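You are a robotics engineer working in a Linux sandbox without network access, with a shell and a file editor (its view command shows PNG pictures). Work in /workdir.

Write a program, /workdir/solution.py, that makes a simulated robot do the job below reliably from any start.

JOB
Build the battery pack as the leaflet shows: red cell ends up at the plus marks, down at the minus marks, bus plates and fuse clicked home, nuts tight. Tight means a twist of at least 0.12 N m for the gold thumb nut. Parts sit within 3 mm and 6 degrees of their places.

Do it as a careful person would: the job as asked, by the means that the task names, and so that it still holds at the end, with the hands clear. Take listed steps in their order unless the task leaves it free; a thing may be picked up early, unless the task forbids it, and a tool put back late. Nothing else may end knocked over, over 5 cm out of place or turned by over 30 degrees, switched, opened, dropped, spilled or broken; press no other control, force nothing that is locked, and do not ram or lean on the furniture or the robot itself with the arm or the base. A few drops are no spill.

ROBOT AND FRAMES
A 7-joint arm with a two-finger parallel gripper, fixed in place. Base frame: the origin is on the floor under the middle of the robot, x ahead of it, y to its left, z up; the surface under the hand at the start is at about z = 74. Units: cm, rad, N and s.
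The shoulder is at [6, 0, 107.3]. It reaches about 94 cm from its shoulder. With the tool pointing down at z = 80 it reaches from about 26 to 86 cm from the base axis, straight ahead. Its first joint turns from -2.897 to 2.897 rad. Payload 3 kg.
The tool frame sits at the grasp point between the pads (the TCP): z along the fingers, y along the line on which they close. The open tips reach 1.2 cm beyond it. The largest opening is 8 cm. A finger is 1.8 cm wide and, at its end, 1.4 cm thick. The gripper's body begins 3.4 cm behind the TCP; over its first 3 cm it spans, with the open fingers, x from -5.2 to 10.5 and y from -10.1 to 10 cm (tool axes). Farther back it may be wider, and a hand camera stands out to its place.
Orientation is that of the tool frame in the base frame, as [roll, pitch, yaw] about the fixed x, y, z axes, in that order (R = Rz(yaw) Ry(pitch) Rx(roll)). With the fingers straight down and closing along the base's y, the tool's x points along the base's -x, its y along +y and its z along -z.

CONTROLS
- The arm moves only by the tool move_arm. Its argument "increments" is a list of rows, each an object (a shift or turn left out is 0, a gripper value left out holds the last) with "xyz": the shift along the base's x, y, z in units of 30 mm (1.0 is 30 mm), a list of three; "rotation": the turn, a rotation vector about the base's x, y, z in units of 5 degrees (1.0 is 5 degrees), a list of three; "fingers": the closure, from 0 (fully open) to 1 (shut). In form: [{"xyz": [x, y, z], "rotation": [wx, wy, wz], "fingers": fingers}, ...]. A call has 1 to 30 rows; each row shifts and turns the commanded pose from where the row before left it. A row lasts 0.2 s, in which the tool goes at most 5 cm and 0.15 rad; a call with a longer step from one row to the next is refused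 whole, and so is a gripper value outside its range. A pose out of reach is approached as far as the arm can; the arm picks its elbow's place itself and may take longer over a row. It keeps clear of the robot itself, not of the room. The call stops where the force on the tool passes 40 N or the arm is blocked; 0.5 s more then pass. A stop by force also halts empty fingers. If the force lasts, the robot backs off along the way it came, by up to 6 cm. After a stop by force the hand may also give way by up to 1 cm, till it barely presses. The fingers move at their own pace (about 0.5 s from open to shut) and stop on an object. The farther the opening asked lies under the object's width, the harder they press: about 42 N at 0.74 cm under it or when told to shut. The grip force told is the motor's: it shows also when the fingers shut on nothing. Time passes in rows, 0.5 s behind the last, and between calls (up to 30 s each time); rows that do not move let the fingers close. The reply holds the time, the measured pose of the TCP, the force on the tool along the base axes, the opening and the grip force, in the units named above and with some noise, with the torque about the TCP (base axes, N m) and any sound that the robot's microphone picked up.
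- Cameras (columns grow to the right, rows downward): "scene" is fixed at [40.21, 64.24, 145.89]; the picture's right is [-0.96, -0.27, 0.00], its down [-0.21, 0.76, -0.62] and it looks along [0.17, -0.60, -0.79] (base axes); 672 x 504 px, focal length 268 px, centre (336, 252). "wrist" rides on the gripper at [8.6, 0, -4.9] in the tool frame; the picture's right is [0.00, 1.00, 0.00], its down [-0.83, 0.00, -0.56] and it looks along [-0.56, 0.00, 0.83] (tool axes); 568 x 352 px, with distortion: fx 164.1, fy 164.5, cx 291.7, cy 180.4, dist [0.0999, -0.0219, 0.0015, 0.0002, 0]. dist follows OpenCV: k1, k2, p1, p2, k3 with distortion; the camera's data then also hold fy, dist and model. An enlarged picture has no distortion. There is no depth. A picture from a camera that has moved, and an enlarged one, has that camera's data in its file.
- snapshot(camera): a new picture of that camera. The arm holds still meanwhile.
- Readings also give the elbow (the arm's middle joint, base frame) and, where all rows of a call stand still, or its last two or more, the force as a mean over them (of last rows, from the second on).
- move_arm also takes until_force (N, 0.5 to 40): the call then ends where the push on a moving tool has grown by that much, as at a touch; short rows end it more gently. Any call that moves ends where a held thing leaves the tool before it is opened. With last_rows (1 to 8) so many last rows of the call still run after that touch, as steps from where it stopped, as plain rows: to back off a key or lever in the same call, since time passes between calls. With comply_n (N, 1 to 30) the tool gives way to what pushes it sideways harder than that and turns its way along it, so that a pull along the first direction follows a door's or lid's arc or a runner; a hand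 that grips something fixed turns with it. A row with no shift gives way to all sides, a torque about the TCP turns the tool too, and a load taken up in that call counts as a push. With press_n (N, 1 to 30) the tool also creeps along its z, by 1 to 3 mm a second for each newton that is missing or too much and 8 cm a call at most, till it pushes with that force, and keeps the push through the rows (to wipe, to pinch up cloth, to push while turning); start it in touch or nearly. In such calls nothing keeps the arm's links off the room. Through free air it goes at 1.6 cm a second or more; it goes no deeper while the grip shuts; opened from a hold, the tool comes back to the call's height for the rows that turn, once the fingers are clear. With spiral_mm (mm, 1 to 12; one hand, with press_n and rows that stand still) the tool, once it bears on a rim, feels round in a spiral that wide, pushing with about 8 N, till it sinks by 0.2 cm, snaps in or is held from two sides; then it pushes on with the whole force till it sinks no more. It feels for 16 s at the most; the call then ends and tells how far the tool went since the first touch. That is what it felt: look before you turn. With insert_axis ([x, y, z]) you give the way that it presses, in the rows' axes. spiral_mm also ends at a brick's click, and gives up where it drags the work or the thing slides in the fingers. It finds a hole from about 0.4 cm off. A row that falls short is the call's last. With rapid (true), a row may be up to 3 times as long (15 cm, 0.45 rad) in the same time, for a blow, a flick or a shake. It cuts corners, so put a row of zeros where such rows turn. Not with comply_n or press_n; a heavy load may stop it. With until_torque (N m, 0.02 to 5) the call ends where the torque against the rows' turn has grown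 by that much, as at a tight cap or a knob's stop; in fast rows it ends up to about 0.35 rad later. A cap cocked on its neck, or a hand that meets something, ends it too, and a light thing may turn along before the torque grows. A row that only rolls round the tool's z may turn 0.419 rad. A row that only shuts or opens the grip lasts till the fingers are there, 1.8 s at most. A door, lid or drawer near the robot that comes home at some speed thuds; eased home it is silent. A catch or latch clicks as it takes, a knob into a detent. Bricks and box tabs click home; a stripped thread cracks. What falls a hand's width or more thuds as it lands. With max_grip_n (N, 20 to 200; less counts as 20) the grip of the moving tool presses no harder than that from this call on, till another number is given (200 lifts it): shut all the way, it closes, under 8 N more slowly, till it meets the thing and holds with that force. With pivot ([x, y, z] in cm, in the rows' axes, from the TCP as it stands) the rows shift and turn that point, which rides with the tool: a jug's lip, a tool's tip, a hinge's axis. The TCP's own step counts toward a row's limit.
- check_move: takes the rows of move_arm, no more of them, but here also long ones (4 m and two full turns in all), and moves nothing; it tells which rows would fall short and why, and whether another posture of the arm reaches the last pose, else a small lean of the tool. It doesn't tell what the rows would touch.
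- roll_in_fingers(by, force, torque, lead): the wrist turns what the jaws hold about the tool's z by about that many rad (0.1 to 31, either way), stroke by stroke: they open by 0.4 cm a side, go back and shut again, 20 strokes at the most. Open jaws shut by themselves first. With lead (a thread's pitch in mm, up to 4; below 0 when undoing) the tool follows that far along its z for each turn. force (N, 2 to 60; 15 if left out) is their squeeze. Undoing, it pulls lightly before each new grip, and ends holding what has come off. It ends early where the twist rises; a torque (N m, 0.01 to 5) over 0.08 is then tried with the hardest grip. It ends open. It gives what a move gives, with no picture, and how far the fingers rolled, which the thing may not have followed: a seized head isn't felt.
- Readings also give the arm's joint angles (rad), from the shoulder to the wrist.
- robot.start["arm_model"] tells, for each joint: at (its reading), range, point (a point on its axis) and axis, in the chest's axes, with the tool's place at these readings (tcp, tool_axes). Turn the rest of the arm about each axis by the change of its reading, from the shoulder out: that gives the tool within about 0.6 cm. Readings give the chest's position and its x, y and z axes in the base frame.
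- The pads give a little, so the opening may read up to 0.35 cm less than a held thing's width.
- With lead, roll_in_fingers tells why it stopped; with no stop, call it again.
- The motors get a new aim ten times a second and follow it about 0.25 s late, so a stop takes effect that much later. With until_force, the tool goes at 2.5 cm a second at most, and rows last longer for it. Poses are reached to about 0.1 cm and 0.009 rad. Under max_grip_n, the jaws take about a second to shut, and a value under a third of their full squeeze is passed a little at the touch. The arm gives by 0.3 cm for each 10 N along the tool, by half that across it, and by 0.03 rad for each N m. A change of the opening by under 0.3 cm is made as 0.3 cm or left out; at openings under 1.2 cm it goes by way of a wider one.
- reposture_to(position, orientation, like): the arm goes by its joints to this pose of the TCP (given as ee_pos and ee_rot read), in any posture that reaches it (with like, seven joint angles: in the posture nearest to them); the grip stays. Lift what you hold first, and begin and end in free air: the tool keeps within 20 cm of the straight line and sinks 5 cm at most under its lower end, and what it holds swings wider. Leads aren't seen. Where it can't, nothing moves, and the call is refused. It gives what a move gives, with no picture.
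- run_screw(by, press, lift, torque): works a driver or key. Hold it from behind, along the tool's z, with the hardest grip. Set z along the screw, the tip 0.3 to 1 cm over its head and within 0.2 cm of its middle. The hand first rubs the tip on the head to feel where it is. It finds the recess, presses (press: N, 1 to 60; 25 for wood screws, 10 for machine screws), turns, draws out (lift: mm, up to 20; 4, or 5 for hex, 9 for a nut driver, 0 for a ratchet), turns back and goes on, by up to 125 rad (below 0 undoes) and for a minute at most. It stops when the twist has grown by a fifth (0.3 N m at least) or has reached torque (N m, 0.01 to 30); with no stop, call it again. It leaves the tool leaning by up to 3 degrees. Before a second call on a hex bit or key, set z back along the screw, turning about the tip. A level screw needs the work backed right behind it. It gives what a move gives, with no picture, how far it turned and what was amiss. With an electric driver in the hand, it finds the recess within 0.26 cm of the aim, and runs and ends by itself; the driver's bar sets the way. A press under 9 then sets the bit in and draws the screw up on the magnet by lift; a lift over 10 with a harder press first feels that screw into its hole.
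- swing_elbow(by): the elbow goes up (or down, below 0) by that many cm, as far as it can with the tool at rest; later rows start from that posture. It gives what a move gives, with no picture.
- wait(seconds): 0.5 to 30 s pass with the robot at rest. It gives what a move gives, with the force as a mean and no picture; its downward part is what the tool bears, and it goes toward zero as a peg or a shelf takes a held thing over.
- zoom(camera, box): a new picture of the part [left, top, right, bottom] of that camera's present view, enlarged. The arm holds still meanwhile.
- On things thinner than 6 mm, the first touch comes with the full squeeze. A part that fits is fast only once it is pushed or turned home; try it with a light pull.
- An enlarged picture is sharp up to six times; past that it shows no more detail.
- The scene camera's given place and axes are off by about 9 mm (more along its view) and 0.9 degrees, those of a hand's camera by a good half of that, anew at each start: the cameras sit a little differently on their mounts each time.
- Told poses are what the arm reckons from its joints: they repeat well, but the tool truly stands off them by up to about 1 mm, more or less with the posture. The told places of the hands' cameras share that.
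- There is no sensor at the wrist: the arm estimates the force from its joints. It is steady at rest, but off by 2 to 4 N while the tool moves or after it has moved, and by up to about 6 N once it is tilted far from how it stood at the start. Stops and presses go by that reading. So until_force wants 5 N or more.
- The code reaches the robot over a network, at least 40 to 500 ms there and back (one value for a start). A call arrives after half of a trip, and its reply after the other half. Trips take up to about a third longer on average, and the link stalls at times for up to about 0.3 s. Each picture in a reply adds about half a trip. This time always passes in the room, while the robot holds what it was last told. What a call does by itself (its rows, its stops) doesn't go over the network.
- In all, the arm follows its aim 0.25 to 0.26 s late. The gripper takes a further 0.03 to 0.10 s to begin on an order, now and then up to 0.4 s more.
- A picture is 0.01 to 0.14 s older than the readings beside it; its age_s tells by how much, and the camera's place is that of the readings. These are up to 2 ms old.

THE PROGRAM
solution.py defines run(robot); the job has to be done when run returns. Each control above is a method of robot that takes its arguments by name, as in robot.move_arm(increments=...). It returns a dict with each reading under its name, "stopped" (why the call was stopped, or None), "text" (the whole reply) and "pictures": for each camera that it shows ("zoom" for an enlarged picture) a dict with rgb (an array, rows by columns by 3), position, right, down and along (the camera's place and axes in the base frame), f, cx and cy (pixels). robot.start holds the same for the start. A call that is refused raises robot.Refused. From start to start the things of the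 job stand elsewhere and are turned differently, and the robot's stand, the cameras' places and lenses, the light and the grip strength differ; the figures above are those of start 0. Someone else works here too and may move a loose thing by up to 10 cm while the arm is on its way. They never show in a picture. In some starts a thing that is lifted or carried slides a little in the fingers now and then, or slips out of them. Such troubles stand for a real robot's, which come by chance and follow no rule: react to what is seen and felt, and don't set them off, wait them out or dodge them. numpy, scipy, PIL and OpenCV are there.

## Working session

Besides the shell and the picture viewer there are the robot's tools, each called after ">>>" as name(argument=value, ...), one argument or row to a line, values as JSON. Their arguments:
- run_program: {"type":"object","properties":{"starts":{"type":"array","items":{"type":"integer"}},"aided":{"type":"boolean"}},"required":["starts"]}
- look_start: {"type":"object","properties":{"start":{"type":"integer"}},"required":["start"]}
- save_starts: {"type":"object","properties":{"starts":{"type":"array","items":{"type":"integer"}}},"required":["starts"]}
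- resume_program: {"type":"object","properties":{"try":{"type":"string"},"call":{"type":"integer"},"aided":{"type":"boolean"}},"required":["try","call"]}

Start 0 reads:
t: 0.0
ee_pos: [46.55, 1.99, 106.73]
ee_rot: [-3.142, 0.0, -3.14]
force: [0.0, 0.0, 0.0]
torque: [0.0, 0.0, 0.0]
gripper_width: 7.99
grasp_force: 0.0
joint angles: [0.038, -0.428, 0.01, 2.522, 0.003, 1.047, 0.044]
elbow: [0.42, -0.1, 139.49]
chest position: [0.01, 0.01, 107.3]
chest axes: [[1.0, 0.0, 0.0], [0.0, 1.0, 0.0], [0.0, 0.0, 1.0]]
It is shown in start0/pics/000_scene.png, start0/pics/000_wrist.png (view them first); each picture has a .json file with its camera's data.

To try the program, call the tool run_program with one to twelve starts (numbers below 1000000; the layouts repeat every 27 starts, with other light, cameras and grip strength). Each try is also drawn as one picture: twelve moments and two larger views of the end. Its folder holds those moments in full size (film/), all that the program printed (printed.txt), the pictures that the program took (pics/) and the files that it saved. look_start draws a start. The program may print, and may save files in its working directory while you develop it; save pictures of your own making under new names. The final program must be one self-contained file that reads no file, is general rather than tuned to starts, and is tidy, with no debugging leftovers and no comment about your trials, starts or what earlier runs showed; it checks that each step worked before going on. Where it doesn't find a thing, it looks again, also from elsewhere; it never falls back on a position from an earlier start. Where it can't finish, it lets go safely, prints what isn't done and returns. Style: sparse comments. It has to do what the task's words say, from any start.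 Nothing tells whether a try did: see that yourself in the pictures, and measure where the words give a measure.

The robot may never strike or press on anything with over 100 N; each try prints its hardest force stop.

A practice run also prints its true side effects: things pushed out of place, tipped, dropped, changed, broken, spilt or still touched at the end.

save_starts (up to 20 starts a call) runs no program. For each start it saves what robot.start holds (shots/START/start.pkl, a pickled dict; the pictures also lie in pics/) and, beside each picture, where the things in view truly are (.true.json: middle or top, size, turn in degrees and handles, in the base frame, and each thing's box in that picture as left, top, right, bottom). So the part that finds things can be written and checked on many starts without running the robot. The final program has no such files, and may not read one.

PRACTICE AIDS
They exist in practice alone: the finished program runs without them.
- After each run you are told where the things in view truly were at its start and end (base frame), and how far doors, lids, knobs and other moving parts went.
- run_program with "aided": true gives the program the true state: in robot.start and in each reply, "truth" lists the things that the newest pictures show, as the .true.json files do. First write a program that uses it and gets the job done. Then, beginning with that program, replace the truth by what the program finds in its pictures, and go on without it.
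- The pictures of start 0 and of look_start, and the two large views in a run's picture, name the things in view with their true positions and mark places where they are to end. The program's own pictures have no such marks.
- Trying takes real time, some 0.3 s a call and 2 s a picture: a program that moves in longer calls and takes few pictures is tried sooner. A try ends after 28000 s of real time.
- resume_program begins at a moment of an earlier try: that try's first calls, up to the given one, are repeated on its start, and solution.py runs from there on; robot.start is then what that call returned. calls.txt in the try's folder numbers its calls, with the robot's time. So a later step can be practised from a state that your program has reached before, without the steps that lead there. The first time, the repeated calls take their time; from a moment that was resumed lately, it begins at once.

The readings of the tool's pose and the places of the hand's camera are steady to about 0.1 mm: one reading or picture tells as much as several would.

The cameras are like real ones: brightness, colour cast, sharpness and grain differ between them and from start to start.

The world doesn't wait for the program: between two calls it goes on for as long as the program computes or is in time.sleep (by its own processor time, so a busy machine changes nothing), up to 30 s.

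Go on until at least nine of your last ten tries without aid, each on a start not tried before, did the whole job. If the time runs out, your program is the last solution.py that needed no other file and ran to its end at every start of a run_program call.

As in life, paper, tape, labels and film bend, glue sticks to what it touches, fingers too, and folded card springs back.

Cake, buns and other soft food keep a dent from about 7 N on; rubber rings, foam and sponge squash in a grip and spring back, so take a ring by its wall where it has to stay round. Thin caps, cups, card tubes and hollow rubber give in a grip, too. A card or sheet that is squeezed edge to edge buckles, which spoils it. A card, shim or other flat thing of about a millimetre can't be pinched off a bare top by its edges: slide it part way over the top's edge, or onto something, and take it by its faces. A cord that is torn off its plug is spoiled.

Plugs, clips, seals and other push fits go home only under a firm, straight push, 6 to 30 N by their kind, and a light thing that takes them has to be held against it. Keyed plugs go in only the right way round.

```bash
cd /workdir; ls -laR . | head -50; cat start0/pics/*.json; nproc; free -g; python3 -V; pip list 2>/dev/null
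```

```text
.:
total 16
drwxr-xr-x  4 agent agent 4096 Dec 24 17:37 .
drwxr-xr-x 22 root  root  4096 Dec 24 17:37 ..
drwxr-xr-x  2 agent agent 4096 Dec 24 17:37 pics
drwxr-xr-x  3 agent agent 4096 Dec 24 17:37 start0

./pics:
total 8
drwxr-xr-x 2 agent agent 4096 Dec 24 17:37 .
drwxr-xr-x 4 agent agent 4096 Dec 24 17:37 ..

./start0:
total 12
drwxr-xr-x 3 agent agent 4096 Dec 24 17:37 .
drwxr-xr-x 4 agent agent 4096 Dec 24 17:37 ..
drwxr-xr-x 2 agent agent 4096 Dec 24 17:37 pics

./start0/pics:
total 720
drwxr-xr-x 2 agent agent   4096 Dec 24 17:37 .
drwxr-xr-x 3 agent agent   4096 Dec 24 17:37 ..
-rw-r--r-- 1 agent agent    196 Jan  1  1970 000_scene.json
-rw-r--r-- 1 agent agent 447135 Jan  1  1970 000_scene.png
-rw-r--r-- 1 agent agent    271 Jan  1  1970 000_wrist.json
-rw-r--r-- 1 agent agent 266727 Jan  1  1970 000_wrist.png
{"position": [40.21, 64.24, 145.89], "right": [-0.9632, -0.269, 0.0], "down": [-0.2113, 0.7567, -0.6187], "along": [0.1664, -0.5959, -0.7857], "f": 267.6, "cx": 336.0, "cy": 252.0, "age_s": 0.033}{"position": [37.9, 2.06, 111.63], "right": [-0.0007, 1.0, -0.0011], "down": [0.8274, 0.0012, 0.5615], "along": [0.5615, -0.0006, -0.8275], "f": 164.1, "cx": 291.7, "cy": 180.4, "fy": 164.5, "dist": [0.0999, -0.0219, 0.0015, 0.0002, 0], "model": "radial", "age_s": 0.022}2
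               total        used        free      shared  buff/cache   available
Mem:               3           0           3           0           0           3
Swap:              0           0           0
Python 3.13.15
```

View /workdir/start0/pics/000_scene.png

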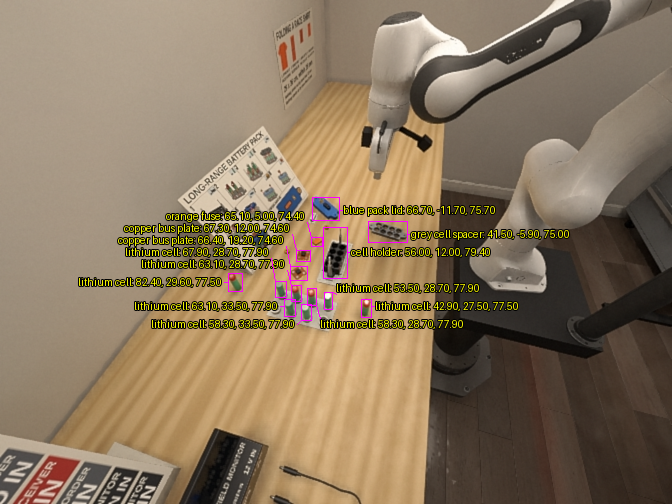

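View /workdir/start0/pics/000_wrist.png

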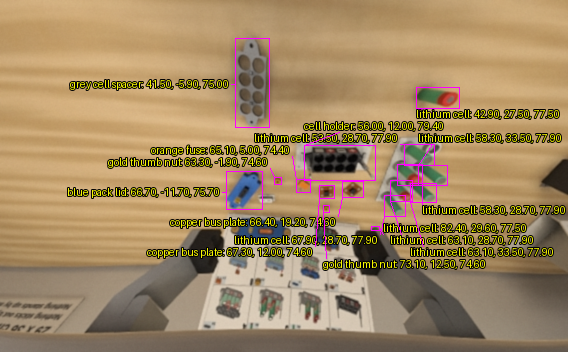

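>>> save_starts(
  starts=[0,1,2,3,4,5,6,7,8,9,10,11,12,13],
)

```text
shots/0: start.pkl, pics/000_scene.true.json, pics/000_wrist.true.json
shots/1: start.pkl, pics/000_scene.true.json, pics/000_wrist.true.json
shots/2: start.pkl, pics/000_scene.true.json, pics/000_wrist.true.json
shots/3: start.pkl, pics/000_scene.true.json, pics/000_wrist.true.json
shots/4: start.pkl, pics/000_scene.true.json, pics/000_wrist.true.json
shots/5: start.pkl, pics/000_scene.true.json, pics/000_wrist.true.json
shots/6: start.pkl, pics/000_scene.true.json, pics/000_wrist.true.json
shots/7: start.pkl, pics/000_scene.true.json, pics/000_wrist.true.json
shots/8: start.pkl, pics/000_scene.true.json, pics/000_wrist.true.json
shots/9: start.pkl, pics/000_scene.true.json, pics/000_wrist.true.json
shots/10: start.pkl, pics/000_scene.true.json, pics/000_wrist.true.json
shots/11: start.pkl, pics/000_scene.true.json, pics/000_wrist.true.json
shots/12: start.pkl, pics/000_scene.true.json, pics/000_wrist.true.json
shots/13: start.pkl, pics/000_scene.true.json, pics/000_wrist.true.json
```

>>> look_start(
  start=1,
)

```text
t: 0.0
ee_pos: [38.12, -18.39, 101.67]
ee_rot: [-3.141, 0.0, -3.14]
force: [0.0, 0.0, 0.0]
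torque: [0.0, 0.0, 0.0]
gripper_width: 7.99
grasp_force: 0.1
joint angles: [-0.206, -0.504, -0.318, 2.7, -0.188, 0.932, -0.374]
elbow: [-2.8, -0.8, 138.8]
chest position: [-0.0, 0.01, 107.31]
chest axes: [[1.0, 0.0004, 0.0], [-0.0004, 1.0, 0.0], [0.0, 0.0, 1.0]]
pictures: runs/002_start1/pics/000_scene.png, runs/002_start1/pics/000_wrist.png
```

View /workdir/runs/002_start1/pics/000_scene.png

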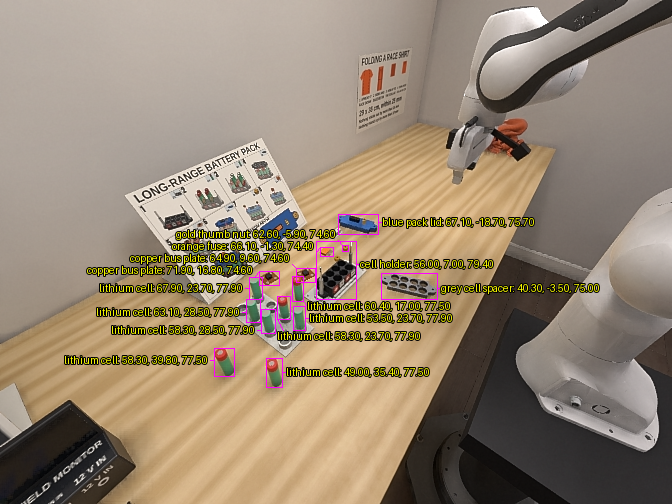

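```bash
cd /workdir; cat > summ.py <<'E'
import json,sys,pickle,numpy as np
for s in map(int,sys.argv[1:]):
    th={}
    for c in ('scene','wrist'):
        for t in json.load(open(f'shots/{s}/pics/000_{c}.true.json'))['things']:
            th[(t['name'],tuple(t['centre']))]=t
    d=pickle.load(open(f'shots/{s}/start.pkl','rb'))
    print('start',s,d['ee_pos'],d['ee_rot'],'scene',d['pictures']['scene']['position'],d['pictures']['scene']['f'],'wf',d['pictures']['wrist']['f'])
    for k in sorted(th):
        t=th[k]; print('   ',t['name'],t['centre'],t['yaw'],t['tilt'],t['foot_top_z'], [x for x in t if x not in('name','centre','size','yaw','tilt','foot_top_z','box')])
E
python3 summ.py 1 2 3 4 5
cat > solution.py <<'E'
import numpy as np, cv2
from scipy.spatial.transform import Rotation as Ro
def run(robot):
    st=robot.start
    def goto(p,R,st):
        p0=np.array(st['ee_pos']);R0=Ro.from_euler('xyz',st['ee_rot'])
        rv=(R*R0.inv()).as_rotvec()
        n=int(max(np.linalg.norm(p-p0)/4,np.linalg.norm(rv)/0.12,1))+1
        rows=[{'xyz':list((p-p0)/n/3),'rotation':list(np.degrees(rv)/5/n)} for _ in range(n)]
        return robot.move_arm(increments=rows)
    r=robot.zoom(camera='scene',box=[110,120,320,310])
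    print(r['text'],r['pictures'].keys(), {k:(v if k!='rgb' else v.shape) for k,v in r['pictures']['zoom'].items()})
    down=Ro.from_euler('xyz',[np.pi,0,np.pi])
    st=goto(np.array([62,5,100.]),Ro.from_rotvec([0,-0.35,0])*down,st)
    print(st['text'],st['pictures'].keys())
    r=robot.snapshot(camera='wrist')
    r=robot.zoom(camera='wrist',box=[150,40,430,240])
    print(r['text'],r['pictures'].keys(), {k:(v if k!='rgb' else v.shape) for k,v in r['pictures']['zoom'].items()})
    r=robot.zoom(camera='wrist',box=[190,80,300,160])
    r=robot.zoom(camera='wrist',box=[280,80,390,160])
    r=robot.zoom(camera='wrist',box=[190,150,300,230])
    r=robot.zoom(camera='wrist',box=[280,150,390,230])
E
```

```text
start 1 [38.12, -18.39, 101.67] [-3.141, 0.0, -3.14] scene [ 22.6   49.22 130.08] 285.8 wf 164.1
    blue pack lid [67.1, -18.7, 75.7] -169.0 0 [74.0, 77.3] []
    cell holder [56.0, 7.0, 79.4] -90.0 0 [74.4, 84.5] []
    copper bus plate [64.9, 9.6, 74.6] -106.0 0 [74.0, 75.2] []
    copper bus plate [71.9, 16.8, 74.6] -99.0 0 [74.0, 75.2] []
    gold thumb nut [61.5, -0.5, 74.6] -31.0 0 [74.0, 75.2] []
    gold thumb nut [62.6, -5.9, 74.6] -175.0 0 [74.0, 75.2] []
    grey cell spacer [40.3, -3.5, 75.0] 19.0 0 [74.0, 75.9] []
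    lithium cell [49.0, 35.4, 77.5] -12.0 0 [74.0, 81.0] []
    lithium cell [53.5, 23.7, 77.9] 90.0 180 [74.4, 81.4] []
    lithium cell [58.3, 23.7, 77.9] 90.0 0 [74.4, 81.4] []
    lithium cell [58.3, 28.5, 77.9] 90.0 180 [74.4, 81.4] []
    lithium cell [58.3, 39.8, 77.5] 49.0 0 [74.0, 81.0] []
    lithium cell [60.4, 17.0, 77.5] 157.0 0 [74.0, 81.0] []
    lithium cell [63.1, 28.5, 77.9] 90.0 180 [74.4, 81.4] []
    lithium cell [67.9, 23.7, 77.9] 90.0 180 [74.4, 81.4] []
    orange fuse [66.1, -1.3, 74.4] 99.0 90 [74.0, 74.9] []
start 2 [38.34, 28.93, 109.85] [3.142, 0.0, 3.141] scene [ 22.65 -49.07 130.32] 291.2 wf 164.1
    blue pack lid [44.9, 7.9, 75.7] 67.0 0 [74.0, 77.3] []
    copper bus plate [66.2, 2.0, 74.6] 168.0 0 [74.0, 75.2] []
    copper bus plate [70.4, 9.8, 74.6] 149.0 0 [74.0, 75.2] []
    gold thumb nut [63.0, -8.6, 74.6] -92.0 0 [74.0, 75.2] []
    gold thumb nut [69.7, -7.5, 74.6] -156.0 0 [74.0, 75.2] []
    grey cell spacer [53.0, -18.1, 75.0] 39.0 0 [74.0, 75.9] []
    lithium cell [44.0, 25.9, 77.5] -97.0 0 [74.0, 81.0] []
    lithium cell [53.5, 18.7, 77.9] 90.0 180 [74.4, 81.4] []
    lithium cell [58.3, 18.7, 77.9] 90.0 0 [74.4, 81.4] []
    lithium cell [58.3, 23.5, 77.9] 90.0 180 [74.4, 81.4] []
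    lithium cell [63.1, 18.7, 77.9] 90.0 0 [74.4, 81.4] []
    lithium cell [63.1, 23.5, 77.9] 90.0 180 [74.4, 81.4] []
    lithium cell [67.9, 18.7, 77.9] 90.0 180 [74.4, 81.4] []
    lithium cell [74.1, 31.9, 77.5] 153.0 0 [74.0, 81.0] []
    orange fuse [67.4, -23.0, 74.4] 66.0 90 [74.0, 74.9] []
start 3 [-3.66, 38.2, 106.11] [3.14, 0.0, -3.142] scene [ 40.08 -48.77 130.54] 272.0 wf 164.1
    blue pack lid [56.9, 36.2, 75.7] -32.0 0 [74.0, 77.3] []
    copper bus plate [39.0, 63.1, 74.6] 43.0 0 [74.0, 75.2] []
    copper bus plate [44.2, 58.3, 74.6] -75.0 0 [74.0, 75.2] []
    gold thumb nut [51.0, 53.1, 74.6] 61.0 0 [74.0, 75.2] []
    grey cell spacer [39.1, 18.7, 75.0] -119.0 0 [74.0, 75.9] []
    lithium cell [13.3, 69.0, 77.5] 101.0 0 [74.0, 81.0] []
    lithium cell [14.1, 54.3, 77.5] 97.0 0 [74.0, 81.0] []
    lithium cell [24.6, 58.1, 77.9] 135.0 180 [74.4, 81.4] []
    lithium cell [24.6, 64.9, 77.9] 135.0 180 [74.4, 81.4] []
    lithium cell [28.0, 68.3, 77.9] 135.0 180 [74.4, 81.4] []
    lithium cell [31.4, 64.9, 77.9] 135.0 0 [74.4, 81.4] []
    lithium cell [32.6, 41.4, 77.5] 122.0 0 [74.0, 81.0] []
    lithium cell [34.8, 68.3, 77.9] 135.0 180 [74.4, 81.4] []
    orange fuse [56.6, 48.1, 74.4] -125.0 90 [74.0, 74.9] []
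start 4 [-6.51, 40.51, 99.55] [-3.142, 0.0, -3.141] scene [ 39.47  64.58 129.81] 248.0 wf 164.1
    blue pack lid [34.3, 34.4, 75.7] 145.0 0 [74.0, 77.3] []
    copper bus plate [42.3, 63.1, 74.6] -17.0 0 [74.0, 75.2] []
    copper bus plate [48.1, 67.5, 74.6] 168.0 0 [74.0, 75.2] []
    gold thumb nut [48.3, 59.0, 74.6] -128.0 0 [74.0, 75.2] []
    gold thumb nut [50.3, 42.9, 74.6] 63.0 0 [74.0, 75.2] []
    grey cell spacer [22.1, 50.3, 75.0] -53.0 0 [74.0, 75.9] []
    lithium cell [21.0, 77.6, 77.5] 64.0 0 [74.0, 81.0] []
    lithium cell [24.6, 65.2, 77.9] 135.0 180 [74.4, 81.4] []
    lithium cell [24.6, 72.0, 77.9] 135.0 180 [74.4, 81.4] []
    lithium cell [25.0, 80.9, 77.5] -157.0 0 [74.0, 81.0] []
    lithium cell [28.0, 75.4, 77.9] 135.0 180 [74.4, 81.4] []
    lithium cell [30.9, 69.5, 77.9] 70.0 0 [74.4, 81.4] []
    lithium cell [34.8, 75.4, 77.9] 135.0 180 [74.4, 81.4] []
    lithium cell [36.8, 67.6, 77.5] -59.0 0 [74.0, 81.0] []
    orange fuse [62.1, 39.5, 74.4] -85.0 90 [74.0, 74.9] []
start 5 [42.66, 30.38, 101.86] [3.141, 0.0, 3.14] scene [  5.8   64.86 129.92] 294.9 wf 164.1
    blue pack lid [58.1, 34.9, 75.7] -27.0 0 [74.0, 77.3] []
    cell holder [41.7, 44.5, 79.4] -45.0 0 [74.4, 84.5] []
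    copper bus plate [45.8, 61.4, 74.6] -164.0 0 [74.0, 75.2] []
    copper bus plate [46.3, 52.0, 74.6] -41.0 0 [74.0, 75.2] []
    gold thumb nut [52.1, 47.0, 74.6] -43.0 0 [74.0, 75.2] []
    gold thumb nut [56.8, 52.9, 74.6] -32.0 0 [74.0, 75.2] []
    grey cell spacer [36.6, 25.3, 75.0] 107.0 0 [74.0, 75.9] []
    lithium cell [16.8, 66.1, 77.5] -33.0 0 [74.0, 81.0] []
    lithium cell [28.1, 54.6, 77.9] 135.0 180 [74.4, 81.4] []
    lithium cell [28.1, 61.4, 77.9] 135.0 180 [74.4, 81.4] []
    lithium cell [31.5, 58.0, 77.9] 135.0 0 [74.4, 81.4] []
    lithium cell [31.5, 64.8, 77.9] 135.0 180 [74.4, 81.4] []
    lithium cell [38.3, 64.8, 77.9] 135.0 180 [74.4, 81.4] []
    lithium cell [40.2, 59.0, 77.5] -144.0 0 [74.0, 81.0] []
    lithium cell [47.7, 74.5, 77.5] -161.0 0 [74.0, 81.0] []
    orange fuse [62.1, 49.2, 74.4] -60.0 90 [74.0, 74.9] []
```

>>> run_program(
  starts=[1],
  aided=true,
)

```text
start 1: the program ran to its end; ended at 5 s after 8 calls; force stops 0; side effects: none; picture: runs/003_start1/film.png
truly, at the start (base frame, cm): lithium cell middle [49.0, 35.4, 77.5], turned -12.0 degrees; lithium cell middle [58.3, 23.7, 77.9], turned 90.0 degrees; lithium cell middle [58.3, 28.5, 77.9], turned 90.0 degrees; lithium cell middle [53.5, 23.7, 77.9], turned 90.0 degrees; lithium cell middle [58.3, 39.8, 77.5], turned 49.0 degrees; lithium cell middle [60.4, 17.0, 77.5], turned 157.0 degrees; lithium cell middle [63.1, 28.5, 77.9], turned 90.0 degrees; lithium cell middle [67.9, 23.7, 77.9], turned 90.0 degrees; grey cell spacer middle [40.3, -3.5, 75.0], turned 19.0 degrees; blue pack lid middle [67.1, -18.7, 75.7], turned -169.0 degrees; copper bus plate middle [71.9, 16.8, 74.6], turned -99.0 degrees; copper bus plate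 middle [64.9, 9.6, 74.6], turned -106.0 degrees; gold thumb nut middle [61.5, -0.5, 74.6], turned -31.0 degrees; gold thumb nut middle [62.6, -5.9, 74.6], turned -175.0 degrees; orange fuse middle [66.1, -1.3, 74.4], turned 99.0 degrees; cell holder middle [56.0, 7.0, 79.4], turned -90.0 degrees
truly, at the end (base frame, cm): lithium cell middle [49.0, 35.4, 77.5], turned -12.0 degrees; lithium cell middle [58.3, 23.7, 77.9], turned 90.0 degrees; lithium cell middle [58.3, 28.5, 77.9], turned 90.0 degrees; lithium cell middle [53.5, 23.7, 77.9], turned 90.0 degrees; lithium cell middle [58.3, 39.8, 77.5], turned 49.0 degrees; lithium cell middle [60.4, 17.0, 77.5], turned 157.0 degrees; lithium cell middle [63.1, 28.5, 77.9], turned 90.0 degrees; lithium cell middle [67.9, 23.7, 77.9], turned 90.0 degrees; grey cell spacer middle [40.3, -3.5, 75.0], turned 19.0 degrees; blue pack lid middle [67.1, -18.7, 75.7], turned -169.0 degrees; copper bus plate middle [71.9, 16.8, 74.6], turned -99.0 degrees; copper bus plate middle [64.9, 9.6, 74.6], turned -106.0 degrees; gold thumb nut middle [61.5, -0.5, 74.6], turned -31.0 degrees; gold thumb nut middle [62.6, -5.9, 74.6], turned -175.0 degrees; orange fuse middle [66.1, -1.3, 74.4], turned 99.0 degrees; cell holder middle [56.0, 7.0, 79.4], turned -90.0 degrees
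2.65 times; it has an f, cx and cy of its own dict_keys(['zoom']) {'position': array([ 22.6 ,  49.22, 130.08]), 'right': array([-0.7889, -0.6145,  0.    ]), 'down': array([-0.392 ,  0.5032, -0.7701]), 'along': array([ 0.4733, -0.6075, -0.6379]), 'f': 758.2, 'cx': 657.0, 'cy': 350.1, 'age_s': 0.041, 'rgb': (504, 672, 3)}
t: 2.9
ee_pos: [61.99, 5.02, 99.96]
ee_rot: [3.138, 0.349, 3.136]
force: [-0.1, 2.3, -0.4]
torque: [-0.41, -0.02, -0.16]
gripper_width: 7.99
grasp_force: 0.2
joint angles: [0.084, 0.012, 0.005, 2.377, -0.073, 0.405, 0.155]
elbow: [14.59, 0.82, 138.81]
joints allow a turn about the tool's z of: [1.92, -3.665]
chest position: [-0.0, 0.01, 107.31]
chest axes: [[1.0, 0.0001, 0.0001], [-0.0001, 1.0, 0.0], [-0.0001, 0.0, 1.0]] dict_keys([])
1.83 times; it has an f, cx and cy of its own dict_keys(['zoom']) {'position': array([ 52.21,   5.04, 101.62]), 'right': array([0.0041, 1.    , 0.0038]), 'down': array([ 0.5846, -0.0055,  0.8113]), 'along': array([ 0.8113, -0.0012, -0.5847]), 'f': 300.4, 'cx': 286.6, 'cy': 243.6, 'age_s': 0.03, 'rgb': (351, 568, 3)}
```

```bash
cd /workdir; ls -R runs/003_start1; cat runs/003_start1/calls.txt
```

```text
runs/003_start1:
calls.txt
film
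film.png
pics
printed.txt
solution.py

runs/003_start1/film:
00_0s.png
01_0s.png
02_0s.png
03_0s.png
04_0s.png
05_0s.png
06_5s.png
07_5s.png
08_5s.png
09_5s.png
10_5s.png
11_5s.png

runs/003_start1/pics:
000_scene.json
000_scene.png
000_wrist.json
000_wrist.png
001_zoom.json
001_zoom.png
003_wrist.json
003_wrist.png
004_zoom.json
004_zoom.png
005_zoom.json
005_zoom.png
006_zoom.json
006_zoom.png
007_zoom.json
007_zoom.png
008_zoom.json
008_zoom.png
1 0.1 s zoom
2 2.9 s move_arm
3 3.1 s snapshot
4 3.5 s zoom
5 3.9 s zoom
6 4.2 s zoom
7 4.6 s zoom
8 5.0 s zoom
```

View /workdir/runs/003_start1/film.png

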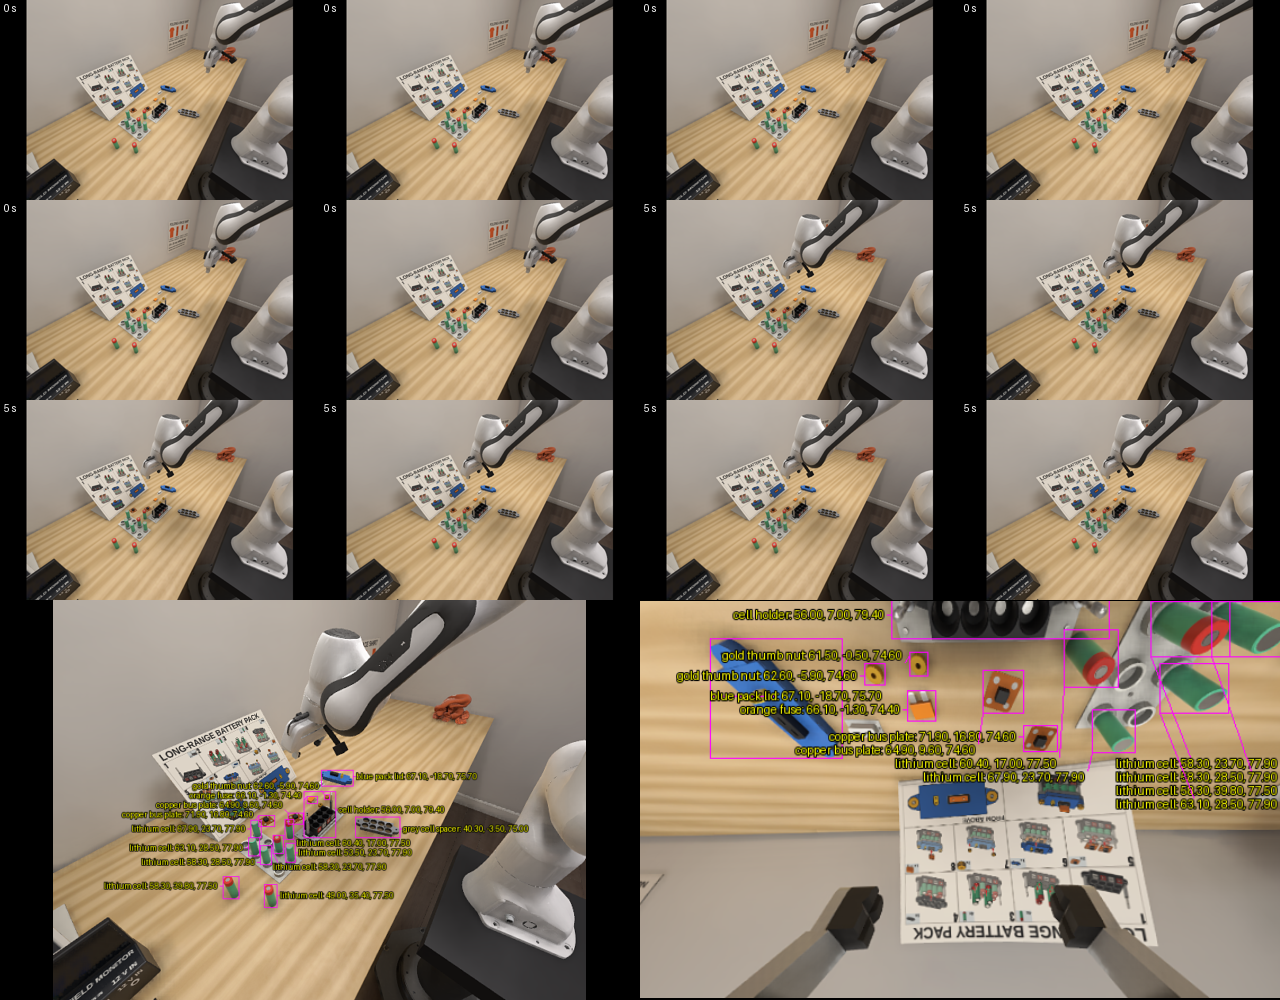

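View /workdir/runs/003_start1/pics/001_zoom.png

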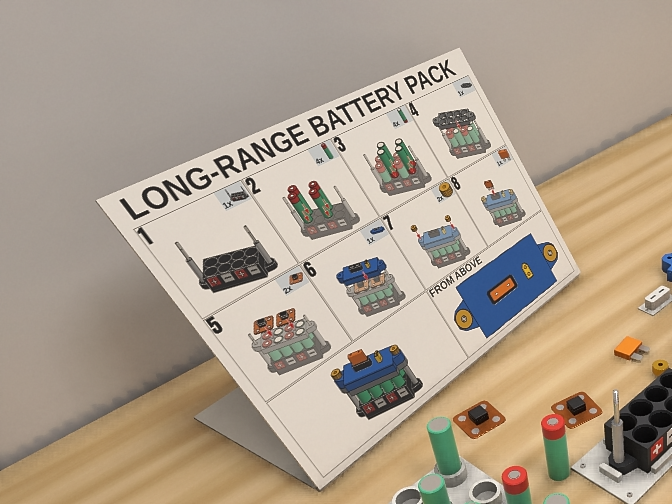

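```bash
cd /workdir; cat > mont.py <<'E'
import sys,cv2,numpy as np
def mont(files,out,cols=2,scale=1.0,rot=False):
    ims=[cv2.imread(f) if isinstance(f,str) else f for f in files]
    if rot: ims=[i[::-1,::-1].copy() for i in ims]
    ims=[cv2.resize(i,None,fx=scale,fy=scale,interpolation=cv2.INTER_AREA if scale<1 else cv2.INTER_CUBIC) for i in ims]
    h=max(i.shape[0] for i in ims);w=max(i.shape[1] for i in ims)
    rows=(len(ims)+cols-1)//cols
    M=np.zeros((rows*h,cols*w,3),np.uint8)
    for k,i in enumerate(ims):
        M[k//cols*h:k//cols*h+i.shape[0],k%cols*w:k%cols*w+i.shape[1]]=i
        if isinstance(files[k],str): cv2.putText(M,files[k].split('/')[-1][:-4],(k%cols*w+3,k//cols*h+12),0,0.4,(0,255,255),1)
    cv2.imwrite(out,M)
if __name__=='__main__':
    mont(sys.argv[4:],sys.argv[1],int(sys.argv[2]),abs(float(sys.argv[3])),float(sys.argv[3])<0)
E
cd runs/003_start1/pics; python3 /workdir/mont.py /workdir/pics/m.png 2 -1 003_wrist.png 004_zoom.png 005_zoom.png 006_zoom.png 007_zoom.png 008_zoom.png
```

```text
(no output)
```

View /workdir/pics/m.png

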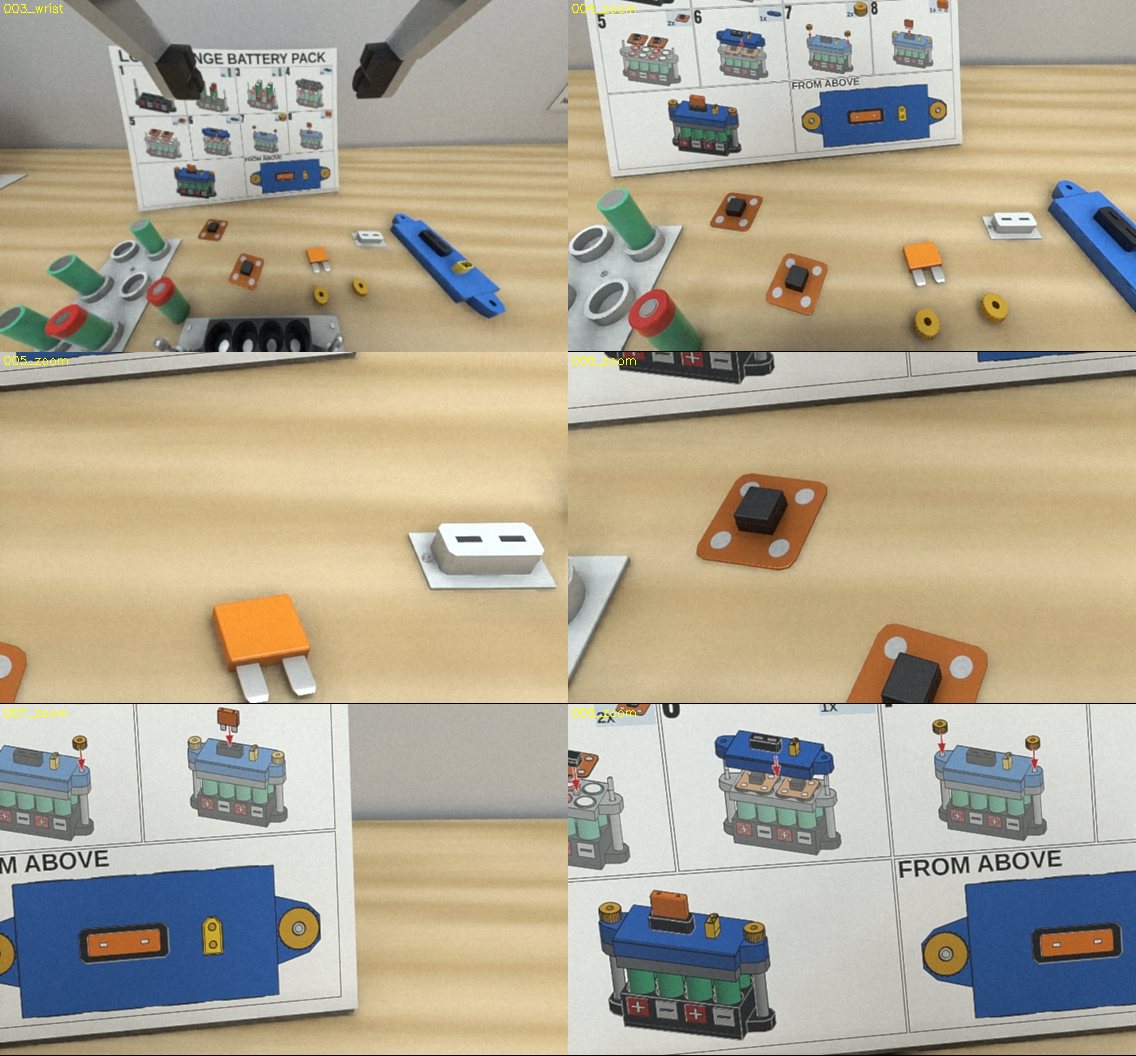

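```bash
cd /workdir; cat > base.py <<'E'
import numpy as np, cv2, pickle
from scipy.spatial.transform import Rotation as Ro
DOWN=Ro.from_euler('xyz',[np.pi,0,np.pi])
class B:
    def __init__(s,robot):
        s.r=robot; s.st=robot.start
    def goto(s,p,R,**k):
        p=np.array(p,float)
        p0=np.array(s.st['ee_pos']);R0=Ro.from_euler('xyz',s.st['ee_rot'])
        rv=(R*R0.inv()).as_rotvec()
        n=int(max(np.linalg.norm(p-p0)/4,np.linalg.norm(rv)/0.12,1))+1
        rows=[{'xyz':list((p-p0)/n/3),'rotation':list(np.degrees(rv)/5/n)} for _ in range(n)]
        for i in range(0,n,30):
            s.st=s.r.move_arm(increments=rows[i:i+30],**k)
        return s.st
    def cam(s):
        R=Ro.from_euler('xyz',s.st['ee_rot']).as_matrix();p=np.array(s.st['ee_pos'])
        return p+R@[8.6,0,-4.9], R@np.array([[0,1,0],[-.8275,0,-.5615],[-.5615,0,.8275]]).T
    def zoom_at(s,P,rad):
        c,A=s.cam(); v=A.T@(np.array(P)-c)
        u=291.7+164.1*v[0]/v[2]; w=180.4+164.1*v[1]/v[2]; r=164.1*rad/v[2]
        box=[max(0,u-r*1.6),max(0,w-r),min(568,u+r*1.6),min(352,w+r)]
        return s.r.zoom(camera='wrist',box=[int(b) for b in box])
    def view(s,P,dist,yaw,pitch):
        # camera optical axis at P from dist; tool pitched
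        R=Ro.from_rotvec([0,0,yaw])*Ro.from_rotvec([0,pitch,0])*DOWN
        al=R.apply([-.5615,0,.8275]); c=np.array(P)-dist*al
        return s.goto(c-R.apply([8.6,0,-4.9]),R)
E
cat base.py > solution.py; cat >> solution.py <<'E'
def run(robot):
    b=B(robot)
    st=b.goto([62,5,100.],Ro.from_rotvec([0,-0.15,0])*DOWN)
    st=b.goto([67,8,97.],Ro.from_rotvec([0,-0.55,0])*DOWN)
    r=robot.snapshot(camera='wrist')
    for box in ([200,180,300,250],[280,180,380,250],[360,180,460,250],[200,130,300,200],[280,130,380,200],[360,130,460,200]):
        robot.zoom(camera='wrist',box=box)
    b.goto([55,7,100.],DOWN)
    b.view([56,7,78],22,0,0.0); robot.snapshot(camera='wrist'); b.zoom_at([56,7,78],7)
    b.view([56,7,78],22,0,-0.3);  b.zoom_at([56,7,78],7)
    b.view([56,7,78],24,0,0.55); b.zoom_at([56,7,78],7)
    b.view([40.3,-3.5,75],22,0,0.55); b.zoom_at([40.3,-3.5,75],7)
    b.view([40.3,-3.5,75],22,1.5,0); b.zoom_at([40.3,-3.5,75],6)
    b.view([67.1,-18.7,75],22,0,0.55); b.zoom_at([67.1,-18.7,75],7)
    b.view([67.1,-18.7,75],22,1.5,0); b.zoom_at([67.1,-18.7,75],6)
    b.view([60,26,78],24,0,0.55); b.zoom_at([60,26,76],9)
    b.view([60,26,78],24,1.5,0); b.zoom_at([60,26,76],8)
E
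```

```text
(no output)
```

>>> run_program(
  starts=[1],
  aided=true,
)

```text
start 1: the program ran to its end; ended at 38 s after 29 calls; force stops 0; side effects: none; picture: runs/004_start1/film.png
truly, at the start (base frame, cm): lithium cell middle [49.0, 35.4, 77.5], turned -12.0 degrees; lithium cell middle [58.3, 23.7, 77.9], turned 90.0 degrees; lithium cell middle [58.3, 28.5, 77.9], turned 90.0 degrees; lithium cell middle [53.5, 23.7, 77.9], turned 90.0 degrees; lithium cell middle [58.3, 39.8, 77.5], turned 49.0 degrees; lithium cell middle [60.4, 17.0, 77.5], turned 157.0 degrees; lithium cell middle [63.1, 28.5, 77.9], turned 90.0 degrees; lithium cell middle [67.9, 23.7, 77.9], turned 90.0 degrees; grey cell spacer middle [40.3, -3.5, 75.0], turned 19.0 degrees; blue pack lid middle [67.1, -18.7, 75.7], turned -169.0 degrees; copper bus plate middle [71.9, 16.8, 74.6], turned -99.0 degrees; copper bus plate middle [64.9, 9.6, 74.6], turned -106.0 degrees; gold thumb nut middle [61.5, -0.5, 74.6], turned -31.0 degrees; gold thumb nut middle [62.6, -5.9, 74.6], turned -175.0 degrees; orange fuse middle [66.1, -1.3, 74.4], turned 99.0 degrees; cell holder middle [56.0, 7.0, 79.4], turned -90.0 degrees
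truly, at the end (base frame, cm): lithium cell middle [49.0, 35.4, 77.5], turned -12.0 degrees; lithium cell middle [58.3, 23.7, 77.9], turned 90.0 degrees; lithium cell middle [58.3, 28.5, 77.9], turned 90.0 degrees; lithium cell middle [53.5, 23.7, 77.9], turned 90.0 degrees; lithium cell middle [58.3, 39.8, 77.5], turned 49.0 degrees; lithium cell middle [60.4, 17.0, 77.5], turned 157.0 degrees; lithium cell middle [63.1, 28.5, 77.9], turned 90.0 degrees; lithium cell middle [67.9, 23.7, 77.9], turned 90.0 degrees; grey cell spacer middle [40.3, -3.5, 75.0], turned 19.0 degrees; blue pack lid middle [67.1, -18.7, 75.7], turned -169.0 degrees; copper bus plate middle [71.9, 16.8, 74.6], turned -99.0 degrees; copper bus plate middle [64.9, 9.6, 74.6], turned -106.0 degrees; gold thumb nut middle [62.6, -5.9, 74.6], turned -175.0 degrees; orange fuse middle [66.1, -1.3, 74.4], turned 99.0 degrees; cell holder middle [56.0, 7.0, 79.4], turned -90.0 degrees; battery pack leaflet middle [88.4, 12.7, 87.3], turned -83.0 degrees
```

```bash
cd /workdir/runs/004_start1/pics; ls *.png; F=($(ls *zoom.png)); python3 /workdir/mont.py /workdir/pics/m.png 2 -1 ${F[@]:0:6};  python3 /workdir/mont.py /workdir/pics/m2.png 3 -1 ${F[@]:6:9}
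```

```text
000_scene.png
000_wrist.png
004_wrist.png
005_zoom.png
006_zoom.png
007_zoom.png
008_zoom.png
009_zoom.png
010_zoom.png
014_wrist.png
015_zoom.png
017_zoom.png
019_zoom.png
022_zoom.png
025_zoom.png
027_zoom.png
030_zoom.png
032_zoom.png
035_zoom.png
```

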